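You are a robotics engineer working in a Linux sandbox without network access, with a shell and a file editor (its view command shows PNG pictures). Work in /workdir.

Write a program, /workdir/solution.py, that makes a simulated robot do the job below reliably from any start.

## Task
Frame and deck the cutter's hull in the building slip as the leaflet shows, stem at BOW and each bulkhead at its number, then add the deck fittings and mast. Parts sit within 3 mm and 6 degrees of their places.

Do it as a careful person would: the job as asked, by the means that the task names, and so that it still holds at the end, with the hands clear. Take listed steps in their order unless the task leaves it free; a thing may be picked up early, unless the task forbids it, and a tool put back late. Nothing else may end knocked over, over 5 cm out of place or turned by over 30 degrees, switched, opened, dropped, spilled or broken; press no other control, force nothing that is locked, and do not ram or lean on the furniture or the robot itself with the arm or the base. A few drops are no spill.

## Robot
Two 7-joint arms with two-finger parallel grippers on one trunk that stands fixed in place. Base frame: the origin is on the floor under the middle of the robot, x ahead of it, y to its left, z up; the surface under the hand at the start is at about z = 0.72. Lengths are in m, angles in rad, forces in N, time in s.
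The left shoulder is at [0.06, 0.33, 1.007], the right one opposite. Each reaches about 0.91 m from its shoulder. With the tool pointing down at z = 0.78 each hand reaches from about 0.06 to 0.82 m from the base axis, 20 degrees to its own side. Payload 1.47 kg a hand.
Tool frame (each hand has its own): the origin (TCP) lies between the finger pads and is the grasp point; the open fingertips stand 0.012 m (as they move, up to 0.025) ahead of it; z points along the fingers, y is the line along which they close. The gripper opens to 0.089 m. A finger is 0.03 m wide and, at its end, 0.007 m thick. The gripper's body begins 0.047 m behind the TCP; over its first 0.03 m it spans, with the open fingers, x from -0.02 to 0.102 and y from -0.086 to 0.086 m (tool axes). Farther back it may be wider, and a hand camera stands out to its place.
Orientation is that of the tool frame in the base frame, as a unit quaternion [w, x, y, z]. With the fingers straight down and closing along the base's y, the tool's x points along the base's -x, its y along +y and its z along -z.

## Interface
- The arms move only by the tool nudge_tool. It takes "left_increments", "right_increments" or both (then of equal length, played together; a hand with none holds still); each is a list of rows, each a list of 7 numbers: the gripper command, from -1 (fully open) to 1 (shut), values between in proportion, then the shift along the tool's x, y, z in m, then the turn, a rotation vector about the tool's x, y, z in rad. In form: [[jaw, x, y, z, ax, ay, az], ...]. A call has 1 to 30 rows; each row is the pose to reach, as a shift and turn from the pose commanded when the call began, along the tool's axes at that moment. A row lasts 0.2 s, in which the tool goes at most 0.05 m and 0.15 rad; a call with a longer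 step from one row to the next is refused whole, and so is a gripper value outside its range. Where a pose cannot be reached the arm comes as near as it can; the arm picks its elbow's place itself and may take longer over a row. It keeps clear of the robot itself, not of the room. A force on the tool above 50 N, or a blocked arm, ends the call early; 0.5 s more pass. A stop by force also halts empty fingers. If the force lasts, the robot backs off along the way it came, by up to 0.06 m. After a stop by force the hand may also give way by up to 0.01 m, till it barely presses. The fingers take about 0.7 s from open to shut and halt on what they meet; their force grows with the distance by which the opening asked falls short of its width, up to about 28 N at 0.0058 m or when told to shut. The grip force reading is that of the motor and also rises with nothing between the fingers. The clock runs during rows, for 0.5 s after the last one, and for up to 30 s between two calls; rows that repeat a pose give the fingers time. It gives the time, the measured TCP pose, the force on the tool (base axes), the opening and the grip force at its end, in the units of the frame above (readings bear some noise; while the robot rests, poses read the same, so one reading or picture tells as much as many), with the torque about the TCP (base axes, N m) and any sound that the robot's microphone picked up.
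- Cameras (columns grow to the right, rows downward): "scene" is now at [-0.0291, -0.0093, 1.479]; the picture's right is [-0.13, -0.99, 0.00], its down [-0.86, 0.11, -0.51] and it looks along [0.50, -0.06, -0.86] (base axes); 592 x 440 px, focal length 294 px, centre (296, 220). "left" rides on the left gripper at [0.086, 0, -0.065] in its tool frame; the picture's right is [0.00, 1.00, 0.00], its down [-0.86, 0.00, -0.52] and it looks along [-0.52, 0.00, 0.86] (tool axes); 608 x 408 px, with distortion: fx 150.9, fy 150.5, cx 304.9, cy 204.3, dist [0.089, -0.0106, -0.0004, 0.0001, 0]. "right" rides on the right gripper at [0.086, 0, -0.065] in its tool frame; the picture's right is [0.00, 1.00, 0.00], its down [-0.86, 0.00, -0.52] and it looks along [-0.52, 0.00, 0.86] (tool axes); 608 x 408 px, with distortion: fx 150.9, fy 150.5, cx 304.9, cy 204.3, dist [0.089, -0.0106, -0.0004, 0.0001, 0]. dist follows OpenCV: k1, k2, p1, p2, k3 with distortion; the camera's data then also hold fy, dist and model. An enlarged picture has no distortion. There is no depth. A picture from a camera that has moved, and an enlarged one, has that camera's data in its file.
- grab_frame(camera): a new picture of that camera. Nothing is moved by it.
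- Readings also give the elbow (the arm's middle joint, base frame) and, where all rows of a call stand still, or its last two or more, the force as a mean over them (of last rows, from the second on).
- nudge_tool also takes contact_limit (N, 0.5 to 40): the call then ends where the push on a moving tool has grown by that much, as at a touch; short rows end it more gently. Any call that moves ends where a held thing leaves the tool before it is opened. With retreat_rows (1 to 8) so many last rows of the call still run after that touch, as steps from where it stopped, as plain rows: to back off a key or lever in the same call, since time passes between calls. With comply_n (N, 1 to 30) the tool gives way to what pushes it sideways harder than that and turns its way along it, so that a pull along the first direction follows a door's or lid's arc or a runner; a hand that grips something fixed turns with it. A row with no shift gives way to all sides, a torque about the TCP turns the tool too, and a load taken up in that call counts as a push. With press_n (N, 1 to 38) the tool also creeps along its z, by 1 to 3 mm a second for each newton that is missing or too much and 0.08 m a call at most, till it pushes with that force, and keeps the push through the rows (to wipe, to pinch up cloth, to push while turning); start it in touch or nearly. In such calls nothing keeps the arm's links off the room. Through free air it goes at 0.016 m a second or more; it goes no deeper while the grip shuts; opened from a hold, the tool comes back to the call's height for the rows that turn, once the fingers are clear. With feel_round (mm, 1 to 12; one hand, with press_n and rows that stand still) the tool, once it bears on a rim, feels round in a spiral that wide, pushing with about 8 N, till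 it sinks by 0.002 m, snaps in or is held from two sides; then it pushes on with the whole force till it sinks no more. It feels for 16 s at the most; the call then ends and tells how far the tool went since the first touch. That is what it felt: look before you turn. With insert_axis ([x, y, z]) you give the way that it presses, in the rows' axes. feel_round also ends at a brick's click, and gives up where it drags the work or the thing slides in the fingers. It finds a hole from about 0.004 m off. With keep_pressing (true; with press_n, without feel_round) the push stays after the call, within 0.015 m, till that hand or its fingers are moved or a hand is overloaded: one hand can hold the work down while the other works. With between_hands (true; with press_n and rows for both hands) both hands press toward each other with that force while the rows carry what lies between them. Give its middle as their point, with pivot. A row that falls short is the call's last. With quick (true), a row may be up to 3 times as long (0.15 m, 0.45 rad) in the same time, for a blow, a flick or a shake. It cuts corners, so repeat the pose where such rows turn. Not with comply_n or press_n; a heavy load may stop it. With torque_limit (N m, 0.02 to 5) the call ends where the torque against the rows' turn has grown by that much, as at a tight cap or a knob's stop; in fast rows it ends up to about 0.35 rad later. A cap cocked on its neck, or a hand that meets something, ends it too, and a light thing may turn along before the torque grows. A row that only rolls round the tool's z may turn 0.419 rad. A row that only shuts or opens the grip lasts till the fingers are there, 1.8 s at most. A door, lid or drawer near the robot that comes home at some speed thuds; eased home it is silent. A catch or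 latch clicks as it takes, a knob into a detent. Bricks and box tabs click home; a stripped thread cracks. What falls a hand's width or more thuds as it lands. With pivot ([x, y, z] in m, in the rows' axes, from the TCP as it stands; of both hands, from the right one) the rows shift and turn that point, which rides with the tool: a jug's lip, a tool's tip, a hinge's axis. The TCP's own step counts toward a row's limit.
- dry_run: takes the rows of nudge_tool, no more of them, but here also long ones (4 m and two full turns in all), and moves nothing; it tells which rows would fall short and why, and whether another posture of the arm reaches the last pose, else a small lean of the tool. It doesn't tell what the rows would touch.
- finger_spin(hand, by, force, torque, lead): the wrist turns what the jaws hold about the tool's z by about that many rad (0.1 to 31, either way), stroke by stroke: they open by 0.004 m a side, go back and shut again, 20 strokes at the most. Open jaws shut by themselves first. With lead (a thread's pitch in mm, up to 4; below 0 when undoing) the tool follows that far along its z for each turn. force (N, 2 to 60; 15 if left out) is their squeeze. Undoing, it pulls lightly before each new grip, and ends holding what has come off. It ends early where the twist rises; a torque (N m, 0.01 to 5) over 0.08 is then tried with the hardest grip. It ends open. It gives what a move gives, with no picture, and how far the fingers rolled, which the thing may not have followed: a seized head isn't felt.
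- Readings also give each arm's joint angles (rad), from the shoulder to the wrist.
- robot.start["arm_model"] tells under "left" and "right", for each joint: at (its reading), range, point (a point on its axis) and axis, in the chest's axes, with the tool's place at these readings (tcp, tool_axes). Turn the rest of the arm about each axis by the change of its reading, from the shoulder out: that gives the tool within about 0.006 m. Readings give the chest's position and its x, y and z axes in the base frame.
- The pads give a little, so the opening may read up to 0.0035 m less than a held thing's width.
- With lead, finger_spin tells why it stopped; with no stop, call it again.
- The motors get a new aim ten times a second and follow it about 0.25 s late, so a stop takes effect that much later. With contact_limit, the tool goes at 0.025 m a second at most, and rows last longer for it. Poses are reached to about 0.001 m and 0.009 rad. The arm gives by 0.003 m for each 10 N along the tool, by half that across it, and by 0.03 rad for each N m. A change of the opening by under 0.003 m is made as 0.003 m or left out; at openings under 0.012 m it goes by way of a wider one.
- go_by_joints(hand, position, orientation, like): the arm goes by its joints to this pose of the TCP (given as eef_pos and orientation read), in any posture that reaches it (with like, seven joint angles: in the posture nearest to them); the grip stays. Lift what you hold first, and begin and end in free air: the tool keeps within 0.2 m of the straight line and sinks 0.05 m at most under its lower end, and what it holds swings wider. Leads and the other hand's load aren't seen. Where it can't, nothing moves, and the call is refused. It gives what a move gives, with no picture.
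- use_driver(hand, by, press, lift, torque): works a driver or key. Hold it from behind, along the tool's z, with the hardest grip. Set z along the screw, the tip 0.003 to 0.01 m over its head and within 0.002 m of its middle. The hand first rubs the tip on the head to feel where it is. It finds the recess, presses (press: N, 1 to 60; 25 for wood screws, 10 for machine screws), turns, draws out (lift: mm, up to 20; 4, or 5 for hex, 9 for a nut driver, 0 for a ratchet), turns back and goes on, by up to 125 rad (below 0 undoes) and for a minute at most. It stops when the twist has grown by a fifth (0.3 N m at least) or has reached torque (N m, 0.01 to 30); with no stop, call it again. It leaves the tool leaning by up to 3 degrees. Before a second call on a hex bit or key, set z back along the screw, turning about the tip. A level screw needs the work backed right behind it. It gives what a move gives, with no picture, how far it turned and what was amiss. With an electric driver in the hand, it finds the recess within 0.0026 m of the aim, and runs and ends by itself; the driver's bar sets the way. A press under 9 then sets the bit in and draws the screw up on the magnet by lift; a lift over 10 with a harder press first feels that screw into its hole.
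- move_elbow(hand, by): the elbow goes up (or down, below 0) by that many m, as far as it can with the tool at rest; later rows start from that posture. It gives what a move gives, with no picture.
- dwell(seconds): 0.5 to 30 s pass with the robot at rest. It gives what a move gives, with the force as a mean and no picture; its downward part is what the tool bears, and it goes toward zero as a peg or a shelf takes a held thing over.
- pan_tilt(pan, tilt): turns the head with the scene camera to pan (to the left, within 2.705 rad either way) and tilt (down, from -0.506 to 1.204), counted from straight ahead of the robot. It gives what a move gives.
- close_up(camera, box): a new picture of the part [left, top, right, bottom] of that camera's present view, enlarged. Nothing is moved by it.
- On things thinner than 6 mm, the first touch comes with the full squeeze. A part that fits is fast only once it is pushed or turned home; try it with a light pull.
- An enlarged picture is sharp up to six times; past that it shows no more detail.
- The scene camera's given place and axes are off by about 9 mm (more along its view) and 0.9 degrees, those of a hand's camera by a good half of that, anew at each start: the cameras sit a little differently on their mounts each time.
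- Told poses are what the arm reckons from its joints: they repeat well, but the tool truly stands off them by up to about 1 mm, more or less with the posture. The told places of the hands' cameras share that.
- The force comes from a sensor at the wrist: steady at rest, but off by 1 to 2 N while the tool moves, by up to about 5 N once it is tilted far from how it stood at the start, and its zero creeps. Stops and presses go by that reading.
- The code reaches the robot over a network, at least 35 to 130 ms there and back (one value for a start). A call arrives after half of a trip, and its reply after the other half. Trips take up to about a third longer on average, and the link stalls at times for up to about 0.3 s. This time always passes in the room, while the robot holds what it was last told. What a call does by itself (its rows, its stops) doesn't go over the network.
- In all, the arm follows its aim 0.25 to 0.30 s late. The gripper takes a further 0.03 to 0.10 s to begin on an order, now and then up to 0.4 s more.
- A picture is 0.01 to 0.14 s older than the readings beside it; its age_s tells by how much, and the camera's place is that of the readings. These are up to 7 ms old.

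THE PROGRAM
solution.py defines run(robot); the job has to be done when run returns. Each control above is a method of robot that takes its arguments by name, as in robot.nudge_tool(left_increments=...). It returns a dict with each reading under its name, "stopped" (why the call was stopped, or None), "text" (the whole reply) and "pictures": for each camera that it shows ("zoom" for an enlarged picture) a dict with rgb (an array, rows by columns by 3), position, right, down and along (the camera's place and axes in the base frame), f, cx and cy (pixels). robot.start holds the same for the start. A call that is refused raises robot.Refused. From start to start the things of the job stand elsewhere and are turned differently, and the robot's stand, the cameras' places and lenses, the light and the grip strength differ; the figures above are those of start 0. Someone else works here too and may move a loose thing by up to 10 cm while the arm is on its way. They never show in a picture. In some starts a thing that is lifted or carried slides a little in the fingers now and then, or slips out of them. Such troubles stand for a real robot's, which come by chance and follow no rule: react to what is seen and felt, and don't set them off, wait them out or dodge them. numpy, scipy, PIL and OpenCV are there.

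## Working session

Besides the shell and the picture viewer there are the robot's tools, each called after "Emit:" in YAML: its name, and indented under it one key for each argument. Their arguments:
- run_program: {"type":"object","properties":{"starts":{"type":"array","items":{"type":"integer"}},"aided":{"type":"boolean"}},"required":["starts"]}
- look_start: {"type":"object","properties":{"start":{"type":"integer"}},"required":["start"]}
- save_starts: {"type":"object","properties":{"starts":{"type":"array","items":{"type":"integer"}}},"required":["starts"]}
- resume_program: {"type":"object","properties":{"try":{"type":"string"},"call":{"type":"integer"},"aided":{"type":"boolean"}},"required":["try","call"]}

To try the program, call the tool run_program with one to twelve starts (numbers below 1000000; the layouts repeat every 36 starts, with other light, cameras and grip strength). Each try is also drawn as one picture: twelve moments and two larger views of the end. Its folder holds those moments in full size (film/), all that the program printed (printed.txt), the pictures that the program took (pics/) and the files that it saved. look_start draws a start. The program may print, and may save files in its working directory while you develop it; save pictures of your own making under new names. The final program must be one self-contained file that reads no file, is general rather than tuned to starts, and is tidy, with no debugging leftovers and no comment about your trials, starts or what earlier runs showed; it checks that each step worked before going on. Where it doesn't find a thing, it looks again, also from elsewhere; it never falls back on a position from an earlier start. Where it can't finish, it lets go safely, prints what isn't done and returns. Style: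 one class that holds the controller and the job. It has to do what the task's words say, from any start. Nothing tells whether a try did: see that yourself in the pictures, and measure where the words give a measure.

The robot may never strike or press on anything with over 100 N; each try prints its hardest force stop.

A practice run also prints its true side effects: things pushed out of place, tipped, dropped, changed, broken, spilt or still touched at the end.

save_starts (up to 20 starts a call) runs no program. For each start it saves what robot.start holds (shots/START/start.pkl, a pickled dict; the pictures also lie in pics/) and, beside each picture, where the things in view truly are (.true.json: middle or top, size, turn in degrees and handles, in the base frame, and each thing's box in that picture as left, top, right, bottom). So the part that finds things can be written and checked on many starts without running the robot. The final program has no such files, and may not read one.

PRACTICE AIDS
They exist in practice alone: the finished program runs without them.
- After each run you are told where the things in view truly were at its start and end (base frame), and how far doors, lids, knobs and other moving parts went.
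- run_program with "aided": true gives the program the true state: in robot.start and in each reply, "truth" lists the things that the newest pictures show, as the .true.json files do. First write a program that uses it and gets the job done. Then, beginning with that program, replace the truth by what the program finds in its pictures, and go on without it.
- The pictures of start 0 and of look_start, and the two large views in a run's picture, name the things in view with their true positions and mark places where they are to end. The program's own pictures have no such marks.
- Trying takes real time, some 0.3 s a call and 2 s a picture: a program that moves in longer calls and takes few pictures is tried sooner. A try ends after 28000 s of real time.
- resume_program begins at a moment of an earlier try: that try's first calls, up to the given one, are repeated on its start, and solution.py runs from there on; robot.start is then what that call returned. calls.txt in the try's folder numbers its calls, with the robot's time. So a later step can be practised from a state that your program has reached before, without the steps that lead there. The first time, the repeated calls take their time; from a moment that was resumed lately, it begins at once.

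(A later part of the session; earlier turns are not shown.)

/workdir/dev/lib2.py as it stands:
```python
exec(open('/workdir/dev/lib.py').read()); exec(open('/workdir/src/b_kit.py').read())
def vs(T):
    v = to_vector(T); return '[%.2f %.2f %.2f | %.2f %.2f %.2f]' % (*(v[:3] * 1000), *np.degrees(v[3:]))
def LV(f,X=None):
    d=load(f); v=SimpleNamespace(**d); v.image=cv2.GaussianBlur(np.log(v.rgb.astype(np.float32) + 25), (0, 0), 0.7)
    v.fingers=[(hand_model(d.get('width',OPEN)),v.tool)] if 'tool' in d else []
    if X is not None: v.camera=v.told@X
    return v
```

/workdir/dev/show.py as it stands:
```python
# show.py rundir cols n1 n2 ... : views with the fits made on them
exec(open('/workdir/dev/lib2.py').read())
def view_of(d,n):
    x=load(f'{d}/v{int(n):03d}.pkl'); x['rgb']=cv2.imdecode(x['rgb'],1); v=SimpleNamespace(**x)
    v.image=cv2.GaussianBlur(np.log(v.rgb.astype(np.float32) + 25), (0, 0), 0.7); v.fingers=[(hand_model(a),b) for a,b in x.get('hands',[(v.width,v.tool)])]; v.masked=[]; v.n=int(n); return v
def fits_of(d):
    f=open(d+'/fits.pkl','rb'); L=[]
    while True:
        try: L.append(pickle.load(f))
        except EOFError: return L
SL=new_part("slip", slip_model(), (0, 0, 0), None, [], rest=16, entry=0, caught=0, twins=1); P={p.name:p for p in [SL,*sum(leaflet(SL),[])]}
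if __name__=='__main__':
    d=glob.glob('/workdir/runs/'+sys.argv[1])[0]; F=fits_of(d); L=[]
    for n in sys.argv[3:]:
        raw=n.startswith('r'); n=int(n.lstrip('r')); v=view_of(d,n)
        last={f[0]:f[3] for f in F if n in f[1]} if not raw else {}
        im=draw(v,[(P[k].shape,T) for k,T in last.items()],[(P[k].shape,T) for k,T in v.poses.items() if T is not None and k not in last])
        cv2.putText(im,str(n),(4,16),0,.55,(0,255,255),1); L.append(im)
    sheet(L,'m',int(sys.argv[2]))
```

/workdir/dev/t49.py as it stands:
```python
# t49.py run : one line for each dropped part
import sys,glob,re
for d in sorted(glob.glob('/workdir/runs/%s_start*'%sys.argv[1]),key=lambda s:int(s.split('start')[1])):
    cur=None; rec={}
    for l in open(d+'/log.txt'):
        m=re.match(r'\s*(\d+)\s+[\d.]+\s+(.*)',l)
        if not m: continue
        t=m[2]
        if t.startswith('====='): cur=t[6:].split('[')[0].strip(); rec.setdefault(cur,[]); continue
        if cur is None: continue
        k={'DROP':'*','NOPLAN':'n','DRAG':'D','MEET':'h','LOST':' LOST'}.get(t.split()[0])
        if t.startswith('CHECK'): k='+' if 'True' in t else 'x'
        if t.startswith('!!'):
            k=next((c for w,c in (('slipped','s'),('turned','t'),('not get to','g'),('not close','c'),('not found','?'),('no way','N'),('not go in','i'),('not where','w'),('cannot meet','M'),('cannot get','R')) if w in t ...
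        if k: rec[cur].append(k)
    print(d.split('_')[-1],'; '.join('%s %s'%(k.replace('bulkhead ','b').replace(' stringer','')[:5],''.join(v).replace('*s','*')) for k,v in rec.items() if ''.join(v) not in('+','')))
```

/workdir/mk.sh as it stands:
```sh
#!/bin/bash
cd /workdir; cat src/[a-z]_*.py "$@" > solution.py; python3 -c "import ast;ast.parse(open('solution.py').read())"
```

Emit:
run_program:
  starts: [1,2,4,6,7,10,11,13,14,16,33,34]
  aided: true

```text
start 1: the program ran to its end; ended at 4242 s after 2043 calls; force stops 0; side effects: none; picture: runs/029_start1/film.png
truly, at the start (base frame, m): false keel middle [0.548, -0.205, 0.77], turned -90.0 degrees; bulkhead middle [0.388, 0.145, 0.756], turned 0.0 degrees; bulkhead middle [0.524, 0.145, 0.756], turned 0.0 degrees; bulkhead middle [0.286, 0.145, 0.756], turned 0.0 degrees; bulkhead middle [0.456, 0.145, 0.756], turned 0.0 degrees; bulkhead middle [0.558, 0.145, 0.756], turned 0.0 degrees; bulkhead middle [0.354, 0.145, 0.756], turned 0.0 degrees; bulkhead middle [0.49, 0.145, 0.756], turned 0.0 degrees; bulkhead middle [0.32, 0.145, 0.756], turned 0.0 degrees; bulkhead middle [0.422, 0.145, 0.756], turned 0.0 degrees; transom middle [0.515, 0.043, 0.756], turned -90.0 degrees; deck stringer middle [0.358, -0.132, 0.742], turned -90.0 degrees; deck stringer middle [0.32, -0.132, 0.742], turned -90.0 degrees; aft deck middle [0.307, -0.403, 0.743], turned -90.0 degrees; fore deck middle [0.462, -0.562, 0.743], turned 0.0 degrees; skylight middle [0.244, -0.044, 0.74], turned 103.0 degrees
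truly, at the end (base frame, m): false keel middle [0.468, -0.17, 0.786], turned -92.0 degrees; bulkhead middle [0.463, -0.317, 0.788], turned -92.0 degrees; bulkhead middle [0.465, -0.279, 0.788], turned -86.0 degrees; bulkhead middle [0.465, -0.241, 0.788], turned -90.0 degrees; bulkhead middle [0.501, 0.179, 0.759], turned -2.0 degrees; bulkhead middle [0.468, -0.165, 0.788], turned -92.0 degrees; bulkhead middle [0.469, -0.127, 0.788], turned -92.0 degrees; bulkhead middle [0.521, 0.179, 0.761], turned -2.0 degrees; bulkhead middle [0.471, -0.051, 0.788], turned -91.0 degrees; bulkhead middle [0.472, -0.013, 0.788], turned -92.0 degrees; transom middle [0.472, 0.013, 0.788], turned -91.0 degrees; deck stringer middle [0.448, -0.164, 0.81], turned -91.0 degrees; deck stringer middle [0.488, -0.165, 0.81], turned -92.0 degrees; aft deck middle [0.393, -0.188, 0.743], turned -91.0 degrees; fore deck middle [0.466, -0.239, 0.817], turned -92.0 degrees; skylight middle [0.266, -0.004, 0.74], turned 101.0 degrees
drops 8 lost ['bulkhead 4', 'bulkhead 7', 'aft deck']
done 15 calls 2043 time 4241.7 cpu 976

start 2: the program ran to its end; ended at 3384 s after 1714 calls; force stops 0; side effects: none; picture: runs/029_start2/film.png
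truly, at the start (base frame, m): false keel middle [0.548, -0.155, 0.77], turned -90.0 degrees; bulkhead middle [0.388, 0.195, 0.756], turned 0.0 degrees; bulkhead middle [0.524, 0.195, 0.756], turned 0.0 degrees; bulkhead middle [0.286, 0.195, 0.756], turned 0.0 degrees; bulkhead middle [0.456, 0.195, 0.756], turned 0.0 degrees; bulkhead middle [0.558, 0.195, 0.756], turned 0.0 degrees; bulkhead middle [0.354, 0.195, 0.756], turned 0.0 degrees; bulkhead middle [0.49, 0.195, 0.756], turned 0.0 degrees; bulkhead middle [0.32, 0.195, 0.756], turned 0.0 degrees; bulkhead middle [0.422, 0.195, 0.756], turned 0.0 degrees; transom middle [0.515, 0.093, 0.756], turned -90.0 degrees; deck stringer middle [0.358, -0.082, 0.742], turned -90.0 degrees; deck stringer middle [0.32, -0.082, 0.742], turned -90.0 degrees; aft deck middle [0.307, -0.353, 0.743], turned -90.0 degrees; fore deck middle [0.462, -0.512, 0.743], turned 0.0 degrees; skylight middle [0.266, -0.14, 0.74], turned 65.0 degrees
truly, at the end (base frame, m): false keel middle [0.45, -0.155, 0.786], turned -90.0 degrees; bulkhead middle [0.45, -0.302, 0.788], turned -90.0 degrees; bulkhead middle [0.45, -0.264, 0.788], turned -90.0 degrees; bulkhead middle [0.45, -0.226, 0.788], turned -90.0 degrees; bulkhead middle [0.45, -0.188, 0.788], turned -89.0 degrees; bulkhead middle [0.45, -0.15, 0.788], turned -90.0 degrees; bulkhead middle [0.45, -0.112, 0.788], turned -90.0 degrees; bulkhead middle [0.45, -0.074, 0.788], turned -90.0 degrees; bulkhead middle [0.45, -0.036, 0.788], turned -90.0 degrees; bulkhead middle [0.45, 0.002, 0.788], turned -90.0 degrees; transom middle [0.451, 0.028, 0.788], turned -90.0 degrees; deck stringer middle [0.47, -0.149, 0.81], turned 90.0 degrees; deck stringer middle [0.43, -0.15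, 0.81], turned -90.0 degrees; aft deck middle [0.45, -0.041, 0.817], turned -90.0 degrees; fore deck middle [0.451, -0.224, 0.817], turned -90.0 degrees; skylight middle [0.451, -0.023, 0.826], turned 90.0 degrees
drops 7 lost []
done 20 calls 1714 time 3384.2 cpu 704

start 4: the program ran to its end; ended at 3934 s after 2123 calls; force stops 0; side effects: none; picture: runs/029_start4/film.png
truly, at the start (base frame, m): false keel middle [0.598, -0.105, 0.77], turned -90.0 degrees; bulkhead middle [0.438, 0.245, 0.756], turned 0.0 degrees; bulkhead middle [0.574, 0.245, 0.756], turned 0.0 degrees; bulkhead middle [0.336, 0.245, 0.756], turned 0.0 degrees; bulkhead middle [0.506, 0.245, 0.756], turned 0.0 degrees; bulkhead middle [0.608, 0.245, 0.756], turned 0.0 degrees; bulkhead middle [0.404, 0.245, 0.756], turned 0.0 degrees; bulkhead middle [0.54, 0.245, 0.756], turned 0.0 degrees; bulkhead middle [0.37, 0.245, 0.756], turned 0.0 degrees; bulkhead middle [0.472, 0.245, 0.756], turned 0.0 degrees; transom middle [0.565, 0.143, 0.756], turned -90.0 degrees; deck stringer middle [0.408, -0.032, 0.742], turned -90.0 degrees; deck stringer middle [0.37, -0.032, 0.742], turned -90.0 degrees; aft deck middle [0.357, -0.303, 0.743], turned -90.0 degrees; fore deck middle [0.512, -0.462, 0.743], turned 0.0 degrees; skylight middle [0.333, -0.06, 0.74], turned 177.0 degrees
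truly, at the end (base frame, m): false keel middle [0.501, -0.105, 0.786], turned -90.0 degrees; bulkhead middle [0.5, -0.252, 0.788], turned -90.0 degrees; bulkhead middle [0.5, -0.214, 0.788], turned -90.0 degrees; bulkhead middle [0.5, -0.176, 0.788], turned -90.0 degrees; bulkhead middle [0.5, -0.138, 0.788], turned -90.0 degrees; bulkhead middle [0.501, -0.1, 0.788], turned -90.0 degrees; bulkhead middle [0.501, -0.062, 0.788], turned -90.0 degrees; bulkhead middle [0.501, -0.024, 0.788], turned -90.0 degrees; bulkhead middle [0.501, 0.014, 0.788], turned -90.0 degrees; bulkhead middle [0.501, 0.052, 0.788], turned -89.0 degrees; transom middle [0.501, 0.078, 0.788], turned -90.0 degrees; deck stringer middle [0.48, -0.1, 0.81], turned -90.0 degrees; deck stringer middle [0.521, -0.098, 0.81], turned -90.0 degrees; aft deck middle [0.501, 0.009, 0.817], turned -90.0 degrees; fore deck middle [0.501, -0.174, 0.817], turned -90.0 degrees; skylight middle [0.501, 0.027, 0.826], turned 90.0 degrees
drops 11 lost []
done 20 calls 2123 time 3933.7 cpu 868

start 6: the program ran to its end; ended at 2916 s after 1541 calls; force stops 0; side effects: none; picture: runs/029_start6/film.png
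truly, at the start (base frame, m): false keel middle [0.648, -0.155, 0.77], turned -90.0 degrees; bulkhead middle [0.488, 0.195, 0.756], turned 0.0 degrees; bulkhead middle [0.624, 0.195, 0.756], turned 0.0 degrees; bulkhead middle [0.386, 0.195, 0.756], turned 0.0 degrees; bulkhead middle [0.556, 0.195, 0.756], turned 0.0 degrees; bulkhead middle [0.658, 0.195, 0.756], turned 0.0 degrees; bulkhead middle [0.454, 0.195, 0.756], turned 0.0 degrees; bulkhead middle [0.59, 0.195, 0.756], turned 0.0 degrees; bulkhead middle [0.42, 0.195, 0.756], turned 0.0 degrees; bulkhead middle [0.522, 0.195, 0.756], turned 0.0 degrees; transom middle [0.615, 0.093, 0.756], turned -90.0 degrees; deck stringer middle [0.458, -0.082, 0.742], turned -90.0 degrees; deck stringer middle [0.42, -0.082, 0.742], turned -90.0 degrees; aft deck middle [0.407, -0.353, 0.743], turned -90.0 degrees; fore deck middle [0.562, -0.512, 0.743], turned 0.0 degrees; skylight middle [0.342, 0.011, 0.74], turned -179.0 degrees
truly, at the end (base frame, m): false keel middle [0.55, -0.155, 0.786], turned -90.0 degrees; bulkhead middle [0.55, -0.302, 0.788], turned -90.0 degrees; bulkhead middle [0.55, -0.264, 0.788], turned -90.0 degrees; bulkhead middle [0.55, -0.226, 0.788], turned -90.0 degrees; bulkhead middle [0.55, -0.188, 0.788], turned -90.0 degrees; bulkhead middle [0.55, -0.15, 0.788], turned -90.0 degrees; bulkhead middle [0.55, -0.112, 0.788], turned -90.0 degrees; bulkhead middle [0.55, -0.074, 0.788], turned -90.0 degrees; bulkhead middle [0.55, -0.036, 0.788], turned -90.0 degrees; bulkhead middle [0.55, 0.002, 0.788], turned -90.0 degrees; transom middle [0.55, 0.028, 0.788], turned -90.0 degrees; deck stringer middle [0.53, -0.15, 0.81], turned -90.0 degrees; deck stringer middle [0.57,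 -0.148, 0.81], turned -90.0 degrees; aft deck middle [0.55, -0.041, 0.817], turned -90.0 degrees; fore deck middle [0.55, -0.224, 0.817], turned -90.0 degrees; skylight middle [0.55, -0.023, 0.826], turned -90.0 degrees
drops 7 lost []
done 20 calls 1541 time 2916.3 cpu 624

start 7: the program ran to its end; ended at 2833 s after 1521 calls; force stops 0; side effects: none; picture: runs/029_start7/film.png
truly, at the start (base frame, m): false keel middle [0.598, -0.055, 0.77], turned -90.0 degrees; bulkhead middle [0.438, 0.295, 0.756], turned 0.0 degrees; bulkhead middle [0.574, 0.295, 0.756], turned 0.0 degrees; bulkhead middle [0.336, 0.295, 0.756], turned 0.0 degrees; bulkhead middle [0.506, 0.295, 0.756], turned 0.0 degrees; bulkhead middle [0.608, 0.295, 0.756], turned 0.0 degrees; bulkhead middle [0.404, 0.295, 0.756], turned 0.0 degrees; bulkhead middle [0.54, 0.295, 0.756], turned 0.0 degrees; bulkhead middle [0.37, 0.295, 0.756], turned 0.0 degrees; bulkhead middle [0.472, 0.295, 0.756], turned 0.0 degrees; transom middle [0.565, 0.193, 0.756], turned -90.0 degrees; deck stringer middle [0.408, 0.018, 0.742], turned -90.0 degrees; deck stringer middle [0.37, 0.018, 0.742], turned -90.0 degrees; aft deck middle [0.357, -0.253, 0.743], turned -90.0 degrees; fore deck middle [0.512, -0.412, 0.743], turned 0.0 degrees; skylight middle [0.292, 0.29, 0.74], turned 13.0 degrees
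truly, at the end (base frame, m): false keel middle [0.5, -0.055, 0.786], turned -90.0 degrees; bulkhead middle [0.5, -0.202, 0.788], turned -90.0 degrees; bulkhead middle [0.5, -0.164, 0.788], turned -93.0 degrees; bulkhead middle [0.5, -0.126, 0.788], turned -92.0 degrees; bulkhead middle [0.5, -0.088, 0.788], turned -91.0 degrees; bulkhead middle [0.5, -0.05, 0.788], turned -90.0 degrees; bulkhead middle [0.5, -0.012, 0.788], turned -90.0 degrees; bulkhead middle [0.5, 0.026, 0.788], turned -90.0 degrees; bulkhead middle [0.5, 0.064, 0.788], turned -90.0 degrees; bulkhead middle [0.5, 0.102, 0.788], turned -90.0 degrees; transom middle [0.5, 0.128, 0.788], turned -90.0 degrees; deck stringer middle [0.48, -0.049, 0.81], turned -90.0 degrees; deck stringer middle [0.52, -0.05, 0.81], turned -90.0 degrees; aft deck middle [0.499, 0.059, 0.817], turned -90.0 degrees; fore deck middle [0.5, -0.125, 0.817], turned -90.0 degrees; skylight middle [0.499, 0.078, 0.826], turned -90.0 degrees
drops 7 lost []
done 20 calls 1521 time 2833.3 cpu 569

start 10: the program ran to its end; ended at 5452 s after 2643 calls; force stops 0; side effects: none; picture: runs/029_start10/film.png
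truly, at the start (base frame, m): false keel middle [0.548, -0.155, 0.77], turned -90.0 degrees; bulkhead middle [0.388, 0.195, 0.756], turned 0.0 degrees; bulkhead middle [0.524, 0.195, 0.756], turned 0.0 degrees; bulkhead middle [0.286, 0.195, 0.756], turned 0.0 degrees; bulkhead middle [0.456, 0.195, 0.756], turned 0.0 degrees; bulkhead middle [0.558, 0.195, 0.756], turned 0.0 degrees; bulkhead middle [0.354, 0.195, 0.756], turned 0.0 degrees; bulkhead middle [0.49, 0.195, 0.756], turned 0.0 degrees; bulkhead middle [0.32, 0.195, 0.756], turned 0.0 degrees; bulkhead middle [0.422, 0.195, 0.756], turned 0.0 degrees; transom middle [0.515, 0.093, 0.756], turned -90.0 degrees; deck stringer middle [0.358, -0.082, 0.742], turned -90.0 degrees; deck stringer middle [0.32, -0.082, 0.742], turned -90.0 degrees; aft deck middle [0.307, -0.353, 0.743], turned -90.0 degrees; fore deck middle [0.462, -0.512, 0.743], turned 0.0 degrees; skylight middle [0.245, 0.093, 0.74], turned -176.0 degrees
truly, at the end (base frame, m): false keel middle [0.431, -0.126, 0.786], turned -90.0 degrees; bulkhead middle [0.431, -0.273, 0.788], turned -90.0 degrees; bulkhead middle [0.431, -0.235, 0.788], turned -90.0 degrees; bulkhead middle [0.431, -0.196, 0.788], turned -90.0 degrees; bulkhead middle [0.442, 0.137, 0.741], turned -145.0 degrees; bulkhead middle [0.431, -0.12, 0.788], turned -90.0 degrees; bulkhead middle [0.431, -0.083, 0.788], turned -87.0 degrees; bulkhead middle [0.39, 0.116, 0.731], turned 13.0 degrees; bulkhead middle [0.432, -0.006, 0.788], turned -90.0 degrees; bulkhead middle [0.432, 0.031, 0.788], turned -89.0 degrees; transom middle [0.363, -0.052, 0.74], turned 17.0 degrees; deck stringer middle [0.412, -0.12, 0.81], turned -90.0 degrees; deck stringer middle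 [0.451, -0.12, 0.81], turned -90.0 degrees; aft deck middle [0.432, -0.011, 0.817], turned -90.0 degrees; fore deck middle [0.431, -0.195, 0.817], turned -90.0 degrees; skylight middle [0.432, 0.008, 0.826], turned -90.0 degrees
drops 10 lost ['bulkhead 4', 'bulkhead 7', 'transom']
done 17 calls 2643 time 5452.2 cpu 1264

start 11: the program ran to its end; ended at 4413 s after 2215 calls; force stops 0; side effects: none; picture: runs/029_start11/film.png
truly, at the start (base frame, m): false keel middle [0.598, -0.105, 0.77], turned -90.0 degrees; bulkhead middle [0.438, 0.245, 0.756], turned 0.0 degrees; bulkhead middle [0.574, 0.245, 0.756], turned 0.0 degrees; bulkhead middle [0.336, 0.245, 0.756], turned 0.0 degrees; bulkhead middle [0.506, 0.245, 0.756], turned 0.0 degrees; bulkhead middle [0.608, 0.245, 0.756], turned 0.0 degrees; bulkhead middle [0.404, 0.245, 0.756], turned 0.0 degrees; bulkhead middle [0.54, 0.245, 0.756], turned 0.0 degrees; bulkhead middle [0.37, 0.245, 0.756], turned 0.0 degrees; bulkhead middle [0.472, 0.245, 0.756], turned 0.0 degrees; transom middle [0.565, 0.143, 0.756], turned -90.0 degrees; deck stringer middle [0.408, -0.032, 0.742], turned -90.0 degrees; deck stringer middle [0.37, -0.032, 0.742], turned -90.0 degrees; aft deck middle [0.357, -0.303, 0.743], turned -90.0 degrees; fore deck middle [0.512, -0.462, 0.743], turned 0.0 degrees; skylight middle [0.296, 0.216, 0.74], turned -13.0 degrees
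truly, at the end (base frame, m): false keel middle [0.498, -0.105, 0.786], turned -90.0 degrees; bulkhead middle [0.499, -0.251, 0.788], turned 90.0 degrees; bulkhead middle [0.499, -0.213, 0.788], turned -90.0 degrees; bulkhead middle [0.498, -0.176, 0.788], turned -90.0 degrees; bulkhead middle [0.498, -0.138, 0.788], turned -90.0 degrees; bulkhead middle [0.498, -0.099, 0.788], turned -90.0 degrees; bulkhead middle [0.498, -0.061, 0.788], turned -90.0 degrees; bulkhead middle [0.498, -0.024, 0.788], turned -90.0 degrees; bulkhead middle [0.498, 0.015, 0.788], turned -89.0 degrees; bulkhead middle [0.498, 0.052, 0.788], turned -90.0 degrees; transom middle [0.498, 0.079, 0.788], turned -90.0 degrees; deck stringer middle [0.478, -0.099, 0.81], turned -90.0 degrees; deck stringer middle [0.518, -0.099, 0.81], turned -90.0 degrees; aft deck middle [0.498, 0.01, 0.817], turned -90.0 degrees; fore deck middle [0.498, -0.174, 0.817], turned -90.0 degrees; skylight middle [0.498, 0.028, 0.826], turned -90.0 degrees
drops 11 lost []
done 20 calls 2215 time 4413.3 cpu 953

start 13: the program ran to its end; ended at 3838 s after 2043 calls; force stops 0; side effects: none; picture: runs/029_start13/film.png
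truly, at the start (base frame, m): false keel middle [0.548, -0.105, 0.77], turned -90.0 degrees; bulkhead middle [0.388, 0.245, 0.756], turned 0.0 degrees; bulkhead middle [0.524, 0.245, 0.756], turned 0.0 degrees; bulkhead middle [0.286, 0.245, 0.756], turned 0.0 degrees; bulkhead middle [0.456, 0.245, 0.756], turned 0.0 degrees; bulkhead middle [0.558, 0.245, 0.756], turned 0.0 degrees; bulkhead middle [0.354, 0.245, 0.756], turned 0.0 degrees; bulkhead middle [0.49, 0.245, 0.756], turned 0.0 degrees; bulkhead middle [0.32, 0.245, 0.756], turned 0.0 degrees; bulkhead middle [0.422, 0.245, 0.756], turned 0.0 degrees; transom middle [0.515, 0.143, 0.756], turned -90.0 degrees; deck stringer middle [0.358, -0.032, 0.742], turned -90.0 degrees; deck stringer middle [0.32, -0.032, 0.742], turned -90.0 degrees; aft deck middle [0.307, -0.303, 0.743], turned -90.0 degrees; fore deck middle [0.462, -0.462, 0.743], turned 0.0 degrees; skylight middle [0.231, -0.097, 0.736], turned -3.0 degrees
truly, at the end (base frame, m): false keel middle [0.452, -0.104, 0.786], turned -90.0 degrees; bulkhead middle [0.451, -0.251, 0.788], turned -90.0 degrees; bulkhead middle [0.451, -0.213, 0.788], turned -90.0 degrees; bulkhead middle [0.306, 0.246, 0.76], turned 0.0 degrees; bulkhead middle [0.451, -0.137, 0.788], turned -90.0 degrees; bulkhead middle [0.452, -0.099, 0.788], turned -90.0 degrees; bulkhead middle [0.452, -0.061, 0.788], turned -90.0 degrees; bulkhead middle [0.452, -0.023, 0.788], turned -90.0 degrees; bulkhead middle [0.326, 0.246, 0.76], turned 0.0 degrees; bulkhead middle [0.453, 0.053, 0.788], turned -90.0 degrees; transom middle [0.453, 0.079, 0.788], turned -90.0 degrees; deck stringer middle [0.432, -0.098, 0.81], turned -90.0 degrees; deck stringer middle [0.472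, -0.099, 0.81], turned -90.0 degrees; aft deck middle [0.452, 0.011, 0.817], turned -90.0 degrees; fore deck middle [0.452, -0.174, 0.817], turned -90.0 degrees; skylight middle [0.452, 0.029, 0.826], turned -91.0 degrees
drops 9 lost ['bulkhead 3', 'bulkhead 8']
done 18 calls 2043 time 3838.2 cpu 849

start 14: the program ran to its end; ended at 3294 s after 1744 calls; force stops 0; side effects: none; picture: runs/029_start14/film.png
truly, at the start (base frame, m): false keel middle [0.548, -0.055, 0.77], turned -90.0 degrees; bulkhead middle [0.388, 0.295, 0.756], turned 0.0 degrees; bulkhead middle [0.524, 0.295, 0.756], turned 0.0 degrees; bulkhead middle [0.286, 0.295, 0.756], turned 0.0 degrees; bulkhead middle [0.456, 0.295, 0.756], turned 0.0 degrees; bulkhead middle [0.558, 0.295, 0.756], turned 0.0 degrees; bulkhead middle [0.354, 0.295, 0.756], turned 0.0 degrees; bulkhead middle [0.49, 0.295, 0.756], turned 0.0 degrees; bulkhead middle [0.32, 0.295, 0.756], turned 0.0 degrees; bulkhead middle [0.422, 0.295, 0.756], turned 0.0 degrees; transom middle [0.515, 0.193, 0.756], turned -90.0 degrees; deck stringer middle [0.358, 0.018, 0.742], turned -90.0 degrees; deck stringer middle [0.32, 0.018, 0.742], turned -90.0 degrees; aft deck middle [0.307, -0.253, 0.743], turned -90.0 degrees; fore deck middle [0.462, -0.412, 0.743], turned 0.0 degrees; skylight middle [0.241, 0.037, 0.74], turned 95.0 degrees
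truly, at the end (base frame, m): false keel middle [0.45, -0.055, 0.786], turned -90.0 degrees; bulkhead middle [0.45, -0.202, 0.788], turned -90.0 degrees; bulkhead middle [0.45, -0.164, 0.788], turned -90.0 degrees; bulkhead middle [0.45, -0.088, 0.788], turned -90.0 degrees; bulkhead middle [0.45, -0.05, 0.788], turned -90.0 degrees; bulkhead middle [0.45, 0.026, 0.788], turned 90.0 degrees; bulkhead middle [0.45, 0.102, 0.788], turned -90.0 degrees; transom middle [0.45, 0.128, 0.788], turned -90.0 degrees; aft deck middle [0.45, 0.06, 0.817], turned -90.0 degrees; fore deck middle [0.45, -0.124, 0.817], turned -90.0 degrees; skylight middle [0.45, 0.078, 0.826], turned 90.0 degrees; companion hatch middle [0.45, 0.03, 0.828], turned 90.0 degrees; hatch grating middle [0.45, -0.056, 0.823], turned 90.0 degrees; windlass middle [0.45, -0.174, 0.829], turned 90.0 degrees; lower mast middle [0.45, -0.107, 0.865], turned 66.0 degrees
drops 10 lost []
done 20 calls 1744 time 3294.2 cpu 707

start 16: the program ran to its end; ended at 13572 s after 5680 calls; force stops 0; side effects: cutter skylight on the floor; picture: runs/029_start16/film.png
truly, at the start (base frame, m): false keel middle [0.648, -0.155, 0.77], turned -90.0 degrees; bulkhead middle [0.488, 0.195, 0.756], turned 0.0 degrees; bulkhead middle [0.624, 0.195, 0.756], turned 0.0 degrees; bulkhead middle [0.386, 0.195, 0.756], turned 0.0 degrees; bulkhead middle [0.556, 0.195, 0.756], turned 0.0 degrees; bulkhead middle [0.658, 0.195, 0.756], turned 0.0 degrees; bulkhead middle [0.454, 0.195, 0.756], turned 0.0 degrees; bulkhead middle [0.59, 0.195, 0.756], turned 0.0 degrees; bulkhead middle [0.42, 0.195, 0.756], turned 0.0 degrees; bulkhead middle [0.522, 0.195, 0.756], turned 0.0 degrees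; transom middle [0.615, 0.093, 0.756], turned -90.0 degrees; deck stringer middle [0.458, -0.082, 0.742], turned -90.0 degrees; deck stringer middle [0.42, -0.082, 0.742], turned -90.0 degrees; aft deck middle [0.407, -0.353, 0.743], turned -90.0 degrees; fore deck middle [0.562, -0.512, 0.743], turned 0.0 degrees; skylight middle [0.33, -0.018, 0.737], turned -34.0 degrees
truly, at the end (base frame, m): false keel middle [0.542, -0.143, 0.786], turned -91.0 degrees; bulkhead middle [0.51, 0.023, 0.748], turned -1.0 degrees; bulkhead middle [0.544, 0.014, 0.788], turned -91.0 degrees; bulkhead middle [0.541, -0.214, 0.788], turned -91.0 degrees; bulkhead middle [0.542, -0.176, 0.788], turned -91.0 degrees; bulkhead middle [0.541, -0.252, 0.788], turned -91.0 degrees; bulkhead middle [0.543, -0.1, 0.788], turned -91.0 degrees; bulkhead middle [0.543, -0.062, 0.788], turned -94.0 degrees; bulkhead middle [0.544, -0.024, 0.788], turned -91.0 degrees; bulkhead middle [0.54, -0.29, 0.788], turned -91.0 degrees; transom middle [0.545, 0.04, 0.788], turned -91.0 degrees; deck stringer middle [0.522, -0.138, 0.81], turned -91.0 degrees; deck stringer middle [0.562, -0.138, 0.81], turned -91.0 degrees; aft deck middle [0.543, -0.028, 0.817], turned -91.0 degrees; fore deck middle [0.542, -0.212, 0.817], turned -91.0 degrees; skylight middle [0.345, -0.235, 0.011], turned 85.0 degrees
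drops 10 lost ['bulkhead 5', 'skylight']
done 18 calls 5680 time 13571.7 cpu 4931

start 33: the program ran to its end; ended at 4877 s after 2470 calls; force stops 0; side effects: none; picture: runs/029_start33/film.png
truly, at the start (base frame, m): false keel middle [0.548, -0.155, 0.77], turned -90.0 degrees; bulkhead middle [0.388, 0.195, 0.756], turned 0.0 degrees; bulkhead middle [0.524, 0.195, 0.756], turned 0.0 degrees; bulkhead middle [0.286, 0.195, 0.756], turned 0.0 degrees; bulkhead middle [0.456, 0.195, 0.756], turned 0.0 degrees; bulkhead middle [0.558, 0.195, 0.756], turned 0.0 degrees; bulkhead middle [0.354, 0.195, 0.756], turned 0.0 degrees; bulkhead middle [0.49, 0.195, 0.756], turned 0.0 degrees; bulkhead middle [0.32, 0.195, 0.756], turned 0.0 degrees; bulkhead middle [0.422, 0.195, 0.756], turned 0.0 degrees; transom middle [0.515, 0.093, 0.756], turned -90.0 degrees; deck stringer middle [0.358, -0.082, 0.742], turned -90.0 degrees; deck stringer middle [0.32, -0.082, 0.742], turned -90.0 degrees; aft deck middle [0.307, -0.353, 0.743], turned -90.0 degrees; fore deck middle [0.462, -0.512, 0.743], turned 0.0 degrees; skylight middle [0.255, -0.128, 0.74], turned 44.0 degrees
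truly, at the end (base frame, m): false keel middle [0.45, -0.155, 0.786], turned -90.0 degrees; bulkhead middle [0.45, -0.302, 0.788], turned -90.0 degrees; bulkhead middle [0.45, -0.264, 0.788], turned -90.0 degrees; bulkhead middle [0.45, -0.226, 0.788], turned -90.0 degrees; bulkhead middle [0.439, 0.195, 0.76], turned 0.0 degrees; bulkhead middle [0.45, -0.15, 0.788], turned -91.0 degrees; bulkhead middle [0.45, -0.112, 0.788], turned -90.0 degrees; bulkhead middle [0.45, -0.074, 0.788], turned -90.0 degrees; bulkhead middle [0.45, -0.036, 0.788], turned -90.0 degrees; bulkhead middle [0.419, 0.195, 0.76], turned 0.0 degrees; transom middle [0.45, 0.028, 0.788], turned -91.0 degrees; deck stringer middle [0.43, -0.15, 0.81], turned -90.0 degrees; deck stringer middle [0.47, -0.148, 0.81], turned -90.0 degrees; aft deck middle [0.45, -0.04, 0.817], turned -90.0 degrees; fore deck middle [0.45, -0.224, 0.817], turned -90.0 degrees; skylight middle [0.45, -0.021, 0.826], turned 90.0 degrees
drops 13 lost ['bulkhead 4', 'bulkhead 9']
done 18 calls 2470 time 4877.4 cpu 1261

start 34: the program ran to its end; ended at 3363 s after 1828 calls; force stops 0; side effects: none; picture: runs/029_start34/film.png
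truly, at the start (base frame, m): false keel middle [0.648, -0.105, 0.77], turned -90.0 degrees; bulkhead middle [0.488, 0.245, 0.756], turned 0.0 degrees; bulkhead middle [0.624, 0.245, 0.756], turned 0.0 degrees; bulkhead middle [0.386, 0.245, 0.756], turned 0.0 degrees; bulkhead middle [0.556, 0.245, 0.756], turned 0.0 degrees; bulkhead middle [0.658, 0.245, 0.756], turned 0.0 degrees; bulkhead middle [0.454, 0.245, 0.756], turned 0.0 degrees; bulkhead middle [0.59, 0.245, 0.756], turned 0.0 degrees; bulkhead middle [0.42, 0.245, 0.756], turned 0.0 degrees; bulkhead middle [0.522, 0.245, 0.756], turned 0.0 degrees; transom middle [0.615, 0.143, 0.756], turned -90.0 degrees; deck stringer middle [0.458, -0.032, 0.742], turned -90.0 degrees; deck stringer middle [0.42, -0.032, 0.742], turned -90.0 degrees; aft deck middle [0.407, -0.303, 0.743], turned -90.0 degrees; fore deck middle [0.562, -0.462, 0.743], turned 0.0 degrees; skylight middle [0.348, 0.099, 0.74], turned -108.0 degrees
truly, at the end (base frame, m): false keel middle [0.552, -0.105, 0.786], turned -90.0 degrees; bulkhead middle [0.55, -0.252, 0.788], turned -90.0 degrees; bulkhead middle [0.551, -0.214, 0.788], turned -90.0 degrees; bulkhead middle [0.551, -0.176, 0.788], turned -90.0 degrees; bulkhead middle [0.551, -0.138, 0.788], turned -91.0 degrees; bulkhead middle [0.551, -0.1, 0.788], turned -90.0 degrees; bulkhead middle [0.552, -0.062, 0.788], turned -90.0 degrees; bulkhead middle [0.552, -0.024, 0.788], turned -90.0 degrees; bulkhead middle [0.552, 0.014, 0.788], turned -90.0 degrees; bulkhead middle [0.553, 0.052, 0.788], turned -91.0 degrees; transom middle [0.553, 0.078, 0.788], turned -91.0 degrees; deck stringer middle [0.531, -0.1, 0.81], turned -90.0 degrees; deck stringer middle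 [0.571, -0.099, 0.81], turned -90.0 degrees; aft deck middle [0.552, 0.01, 0.817], turned -90.0 degrees; fore deck middle [0.551, -0.174, 0.817], turned -90.0 degrees; skylight middle [0.553, 0.028, 0.826], turned -90.0 degrees
drops 11 lost []
done 20 calls 1828 time 3362.7 cpu 758
```

```bash
cd /workdir && ./mk.sh; python3 dev/t49.py 029 | cut -c1-330; grep -h BOARD runs/029_*/log.txt | grep -v "\[0.00 0.00 0.00" | wc -l; grep BOARD runs/029_*/log.txt | grep -v "\[0.00 0.00 0.00" | sed 's/runs.029_//; s/.log.txt//' | cut -c1-100
```

```text
start1 keel *+; b1 *+; b2 *+; b3 *h+; b4 *cccDc LOST; b7 ggccDg LOST; b8 *+; aft d *nDnDnDnDnD LOST; fore  *+; windl hh+
start2 keel *+; b2 *+; b3 *ch+; b4 *+; b8 *sch+; port *h+; skyli *+
start4 keel *x+; b1 *schh+; b3 *h+; b4 *i+; b6 *+; b7 *+; b8 *+; trans *+; windl *+; grati *+; skyli *+
start6 b6 *+; b7 R+; trans *h+; port *+; starb *h+; aft d *+; grati *+; compa *+
start7 b4 *h+; b5 *h+; b6 *+; b8 *+; port *s+; aft d *+; fore  *+
start10 keel *h+; b3 *+; b4 *cscst LOST; b5 *+; b7 *tsggg LOST; b8 *h+; b9 *ch+; trans *hsnDnDcc LOST; port h+; skyli *+; mast w*h+
start11 keel *nDnDnDhch+; b1 *hh+; b2 *h+; b5 *ch+; b6 *+; b8 *+; trans *h+; starb *+; aft d g+; grati *+; skyli *+; compa *+
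start13 b1 *+; b2 *+; b3 *cctsc LOST; b5 *+; b7 *+; b8 ggccDg LOST; b9 *h+; trans s*+; aft d s+; skyli *+; mast *+
start14 b6 *+; b7 *h+; trans *ch+; port *+; starb *s+; aft d *+; fore  *+; windl h+; grati *h+; compa *+; mast *+
start16 keel *+; b1 *s+; b4 *+; b5 w????? LOST; b7 g*cch+; b8 *+; b9 *+; port w*+; windl *+; grati *+; skyli nD????? LOST; mast *nD+
start33 keel *+; b1 *+; b3 *h+; b4 *cccDc LOST; b5 w*+; b7 *+; b8 *ch+; b9 ggcccD LOST; port *h+; starb *+; aft d *+; fore  *+; windl *hh+; skyli *+; compa nD+
start34 keel *+; b1 *ch+; b4 *sh+; b6 *+; b8 *+; b9 *+; port *+; starb *+; aft d *+; grati *+; skyli *+
22
start1: 638 1358.6 BOARD [-25.80 9.91 0.00 | 0.00 0.00 -0.62] v130 cpu 2
start1: 691 1487.1 BOARD [-10.18 6.59 0.00 | 0.00 0.00 -0.71] v141 cpu 2
start1: 843 1862.9 BOARD [0.95 1.66 0.00 | 0.00 0.00 -0.24] v172 cpu 3
start10: 543 1135.6 BOARD [-1.18 3.26 0.00 | 0.00 0.00 -0.04] v108 cpu 2
start10: 603 1266.9 BOARD [-4.16 -1.15 0.00 | 0.00 0.00 0.14] v119 cpu 3
start10: 737 1583.9 BOARD [-1.09 -1.26 0.00 | 0.00 0.00 0.19] v147 cpu 2
start10: 801 1724.0 BOARD [3.94 -16.59 0.00 | 0.00 0.00 2.05] v158 cpu 2
start10:1682 3515.2 BOARD [-1.76 0.47 0.00 | 0.00 0.00 -0.10] v330 cpu 2
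start10:1726 3621.8 BOARD [-25.84 -1.69 0.00 | 0.00 0.00 -2.21] v339 cpu 2
start11: 401  987.3 BOARD [-1.32 -1.41 0.00 | 0.00 0.00 0.40] v87 cpu 2
start13: 619 1256.1 BOARD [-0.27 1.79 0.00 | 0.00 0.00 -0.21] v123 cpu 2
start14:1149 2177.3 BOARD [0.30 -2.19 0.00 | 0.00 0.00 0.05] v226 cpu 3
start14:1236 2351.1 BOARD [-0.02 2.25 0.00 | 0.00 0.00 -0.09] v245 cpu 4
start16: 330  703.2 BOARD [-0.34 13.92 0.00 | 0.00 0.00 -2.97] v71 cpu 2
start16:2346 5442.9 BOARD [-0.33 -1.22 0.00 | 0.00 0.00 -0.21] v601 cpu 2
start16:2703 6201.4 BOARD [-10.40 -21.02 0.00 | 0.00 0.00 2.71] v687 cpu 2
start16:5559 13288.0 BOARD [0.32 4.09 0.00 | 0.00 0.00 0.04] v1348 cpu 5
start2: 468 1021.9 BOARD [-0.31 0.54 0.00 | 0.00 0.00 0.41] v104 cpu 2
start34: 331  692.6 BOARD [-0.67 1.77 0.00 | 0.00 0.00 -0.12] v71 cpu 2
start6: 476  893.4 BOARD [-1.87 1.17 0.00 | 0.00 0.00 -0.02] v92 cpu 3
start6: 911 1703.1 BOARD [0.56 -3.10 0.00 | 0.00 0.00 0.04] v167 cpu 4
start6: 998 1861.7 BOARD [0.31 3.36 0.00 | 0.00 0.00 -0.00] v184 cpu 3
```

```bash
cd /workdir && grep -E "found|=====|DROP|!!|REVIEW|BOARD|make_out|CHECK" runs/029_start16/log.txt | awk '$1<900' | sed 's/\[[ -][0-9]\.[0-9 ].*\]$//' | cut -c1-150 | head -70
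```

```text
  98  146.1 found keel [648.10 -141.66 730.70 | -0.14 -0.21 -89.99]
  98  146.1 found fore deck [563.12 -512.15 747.80 | 1.43 0.24 0.08]
  98  146.1 found aft deck [407.97 -352.78 747.70 | -0.29 0.11 -89.78]
  98  146.1 found port stringer [420.11 -81.73 747.90 | -0.69 0.69 -89.91]
  98  146.1 found starboard stringer [458.09 -81.86 747.87 | -0.23 0.20 -89.97]
  98  146.1 found mast [635.75 -399.80 730.90 | 0.60 0.19 -61.28]
  98  146.1 found bulkhead 5 [658.20 195.45 783.60 | 0.17 -0.28 -0.04]
  98  146.1 found bulkhead 4 [556.15 195.55 783.21 | -0.09 0.37 0.06]
  98  146.1 found bulkhead 3 [385.91 195.62 783.16 | 0.48 0.27 0.08]
  98  146.1 found bulkhead 7 [590.18 195.60 783.33 | 0.09 0.10 0.05]
  98  146.1 found bulkhead 6 [453.97 195.86 783.17 | 0.12 0.00 0.08]
  98  146.1 found bulkhead 2 [624.14 195.34 783.57 | -0.12 -1.10 0.18]
  98  146.1 found bulkhead 8 [419.92 195.50 783.85 | 1.23 -0.38 -0.04]
  98  146.1 found bulkhead 9 [522.11 195.63 783.43 | 0.09 0.33 -0.12]
  98  146.1 found bulkhead 1 [487.94 195.72 783.23 | 0.59 -0.38 -0.19]
  98  146.1 found transom [615.31 93.52 783.15 | -0.41 -0.56 -90.37]
 108  192.9 make_out grating v[25, 26, 27] [404.43 -578.07 733.47 | 16.87 8.88 -55.30] tilt 18 sh 0.94/0.82 n 1431 col 0.90 cpu 18
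 108  192.9 found grating [404.43 -578.06 733.47 | 16.89 8.88 -55.31]
 120  233.3 make_out companion v[28, 29, 30] [345.65 -159.59 733.94 | -0.46 -0.83 57.90] tilt 1 sh 0.93/0.91 n 283 col 0.94 cpu 16
 120  233.3 found companion [345.64 -159.59 733.94 | 0.93 -0.53 -122.11]
 132  273.4 make_out windlass v[31, 32, 33] [541.46 -393.90 734.05 | -0.08 -0.09 -37.41] tilt 0 sh 0.88/0.81 n 452 col 0.85 cpu 17
 132  273.4 found windlass [541.46 -393.90 734.05 | -0.08 -0.09 -37.42]
 142  311.5 make_out skylight v[34, 35, 36] [332.90 -18.36 731.47 | 6.25 -22.05 -31.57] tilt 23 sh 0.98/0.98 n 894 col 0.64 cpu 18
 142  311.5 found skylight [332.90 -18.36 731.47 | 6.24 -22.05 -31.57]
 142  311.5 ===== keel 
 163  366.7 DROP keel 1/2 [0.13 -0.26 69.31 | 0.08 0.44 0.23]
 164  367.9 !! Setback: the keel slipped from the fingers.
 164  367.9 ===== keel 
 174  384.3 BOARD [0.00 0.00 0.00 | 0.00 0.00 0.00] v41 cpu 2
 183  400.2 make_out keel v[42, 43, 44] [550.50 -141.67 744.97 | 0.07 -0.23 -89.76] tilt 0 sh 0.87/0.81 n 1730 col 0.78 cpu 18
 192  433.8 make_out keel v[45, 46, 47] [550.66 -141.37 744.95 | 0.01 -0.04 -89.85] tilt 0 sh 0.79/0.66 n 1797 col 0.74 cpu 13
 192  433.8 found keel [550.72 -141.37 744.98 | 0.04 -0.09 -89.85]
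 192  433.8 REVIEW unsure []
 244  529.6 CHECK keel True [0.00 0.00 0.00 | 0.00 0.00 0.00]
 244  529.6 ===== bulkhead 1 
 264  565.7 DROP bulkhead 1 6/18 [-101.32 -28.18 166.11 | 0.12 0.36 50.48]
 265  566.9 !! Setback: the bulkhead 1 slipped from the fingers.
 265  566.9 ===== bulkhead 1 
 276  583.5 BOARD [0.00 0.00 0.00 | 0.00 0.00 0.00] v60 cpu 2
 285  600.7 make_out bulkhead 1 v[61, 62, 63] [544.06 8.26 760.88 | 103.88 -5.85 142.98] tilt 72 sh 0.94/0.93 n 418 col 0.69 cpu 12
 294  629.2 make_out bulkhead 1 v[64, 65, 66] [544.29 8.45 761.23 | 103.21 -6.28 143.70] tilt 71 sh 0.93/0.90 n 493 col 0.80 cpu 12
 294  629.2 found bulkhead 1 [544.29 8.45 761.23 | 4.34 71.32 -3.17]
 294  629.2 REVIEW unsure []
 314  679.8 !! Setback: the bulkhead 1 slipped from the fingers.
 314  679.8 ===== bulkhead 1 
 330  703.2 BOARD [-0.34 13.92 0.00 | 0.00 0.00 -2.97] v71 cpu 2
 340  721.4 make_out bulkhead 1 v[72, 73, 74] [577.09 5.47 758.17 | 2.69 69.68 -2.03] tilt 70 sh 0.47/0.38 n 226 col 0.61 cpu 10
 349  747.8 make_out bulkhead 1 v[75, 76, 77] [576.03 4.52 758.65 | -2.81 64.66 -4.88] tilt 65 sh 0.42/0.26 n 152 col 0.48 cpu 10
 358  773.5 make_out bulkhead 1 v[78, 79, 80] [446.01 -73.96 772.67 | -105.79 20.29 27.66] tilt 106 sh 0.53/0.38 n 545 col 0.02 cpu 13
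 371  812.0 make_out bulkhead 1 v[81, 82, 83] [522.03 195.01 783.72 | 0.66 -1.05 -0.19] tilt 1 sh 0.68/0.67 n 645 col 0.64 cpu 13
 371  812.0 found bulkhead 1 [522.03 195.05 783.72 | 0.29 -0.89 -0.11]
 371  812.0 REVIEW unsure ['bulkhead 3', 'bulkhead 6', 'bulkhead 8']
 384  848.7 make_out bulkhead 3 v[84, 85, 86] [385.64 195.19 782.35 | 1.11 -0.31 -0.27] tilt 1 sh 0.85/0.81 n 774 col 0.75 cpu 14
 393  879.8 make_out bulkhead 3 v[87, 88, 89] [385.92 195.26 783.70 | 0.01 -0.09 -0.02] tilt 0 sh 0.88/0.86 n 826 col 0.83 cpu 15
 393  879.8 found bulkhead 3 [385.92 195.26 783.69 | -0.03 -0.08 -0.01]
 393  879.8 REVIEW unsure []
 404  913.0 make_out bulkhead 6 v[90, 91, 92] [381.08 328.30 718.76 | 149.88 -59.49 47.27] tilt 145 sh 0.52/0.49 n 346 col 0.75 cpu 12
 415  943.4 make_out bulkhead 6 v[93, 94, 95] [382.38 328.80 718.66 | 146.05 -56.84 53.91] tilt 140 sh 0.36/0.29 n 902 col 0.59 cpu 13
 424  973.9 make_out bulkhead 6 v[96, 97, 98] [420.01 195.11 783.71 | 0.78 3.31 -0.40] tilt 3 sh 0.57/0.49 n 921 col 0.56 cpu 13
 437 1007.3 make_out bulkhead 6 v[99, 100, 101] [401.24 349.42 718.83 | 145.07 -55.04 53.78] tilt 139 sh 0.36/0.33 n 689 col 0.73 cpu 14
 446 1037.6 make_out bulkhead 6 v[102, 103, 104] [420.11 195.18 784.16 | 0.64 3.61 -0.33] tilt 4 sh 0.57/0.54 n 923 col 0.55 cpu 13
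 456 1069.0 make_out bulkhead 6 v[105, 106, 107] [427.48 16.32 755.84 | -155.48 7.25 43.26] tilt 144 sh 0.51/0.47 n 572 col 0.14 cpu 11
 465 1096.4 make_out bulkhead 6 v[108, 109, 110] [450.80 -40.04 725.48 | -174.58 0.57 27.72] tilt 162 sh 0.77/0.50 n 161 col 0.18 cpu 8
 475 1123.3 make_out bulkhead 6 v[111, 112, 113] [450.19 -29.66 786.08 | -1.50 27.25 0.31] tilt 27 sh 0.53/0.42 n 722 col 0.10 cpu 12
 486 1153.0 make_out bulkhead 6 v[114, 115, 116] [420.14 195.17 783.98 | 0.85 3.38 -0.35] tilt 3 sh 0.59/0.54 n 899 col 0.55 cpu 12
 496 1181.8 make_out bulkhead 6 v[117, 118, 119] [594.49 413.26 736.37 | 69.92 -68.59 67.08] tilt 90 sh 0.36/0.24 n 803 col 0.67 cpu 13
 509 1215.6 make_out bulkhead 6 v[120, 121, 122] [420.15 195.16 783.79 | 3.72 -1.04 179.72] tilt 2 sh 0.62/0.59 n 767 col 0.49 cpu 12
 520 1247.0 make_out bulkhead 6 v[123, 124, 125] [439.68 -75.17 776.06 | -37.09 1.09 -175.62] tilt 24 sh 0.52/0.45 n 639 col 0.06 cpu 13
 556 1304.8 make_out bulkhead 6 v[126, 127, 128, 129, 130, 131, 132, 133] [420.93 180.31 788.48 | 84.21 3.87 -3.40] tilt 84 sh 0.77/0.80 n 211 col 0.3
 568 1341.4 make_out bulkhead 6 v[134, 135, 136] [419.94 186.44 783.79 | 0.07 8.84 -0.13] tilt 9 sh 0.55/0.51 n 793 col 0.56 cpu 12
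```

```bash
cd /workdir && awk '$1>=294 && $1<=330' runs/029_start16/log.txt | cut -c1-170; python3 dev/show.py 029_start16 3 67 68 69 70 71 74 | tail -1; python3 -c "
import cv2;i=cv2.imread('/workdir/pics/m.png');cv2.imwrite('/workdir/pics/m.png',cv2.resize(i,None,fx=.8,fy=.8,interpolation=cv2.INTER_AREA))"
```

```text
 294  629.2 make_out bulkhead 1 v[64, 65, 66] [544.29 8.45 761.23 | 103.21 -6.28 143.70] tilt 71 sh 0.93/0.90 n 493 col 0.80 cpu 12
 294  629.2    fit bulkhead 1 v[64, 65, 66] d [0.00 0.00 -0.00 | -0.00 0.00 0.00] sh 0.93/0.90 n 493 sd 0.12 0.05 0.05 0.08 0.17 0.14
 294  629.2 found bulkhead 1 [544.29 8.45 761.23 | 4.34 71.32 -3.17]
 294  629.2 REVIEW unsure []
 299  650.7 PLAN bulkhead 1 left [-21.09 -4.97 -28.75 | 119.27 15.70 119.27] right [-0.00 26.00 10.63 | 127.28 127.28 0.00] leans 19 0 cpu 3.4
 307  667.5    fit bulkhead 1 v[67, 68] d [-0.52 -0.20 -0.29 | 0.17 -0.13 0.25] sh 0.92/0.92 n 409 sd 0.07 0.03 0.04 0.05 0.09 0.11
 312  676.8    creep left 0.68 F [0.8 0.  0.7] w 64.8
 313  678.5    seized bulkhead 1 left w 54.4 F [-3.3 -0.4  0.6]
 314  679.8    STOP left stopped in row 4 (left hand): the held thing left the tool; the commanded p F [0.1 0.3 0.1] w 0.0
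 314  679.8 !! Setback: the bulkhead 1 slipped from the fingers.
 314  679.8 ===== bulkhead 1 [ 1.3  0.5 -0.6  2.1  0.2  0.3  0.7] [-1.7 -1.   0.8  2.3  0.7  1.6 -1.1]
 330  703.2 BOARD [-0.34 13.92 0.00 | 0.00 0.00 -2.97] v71 cpu 2
```

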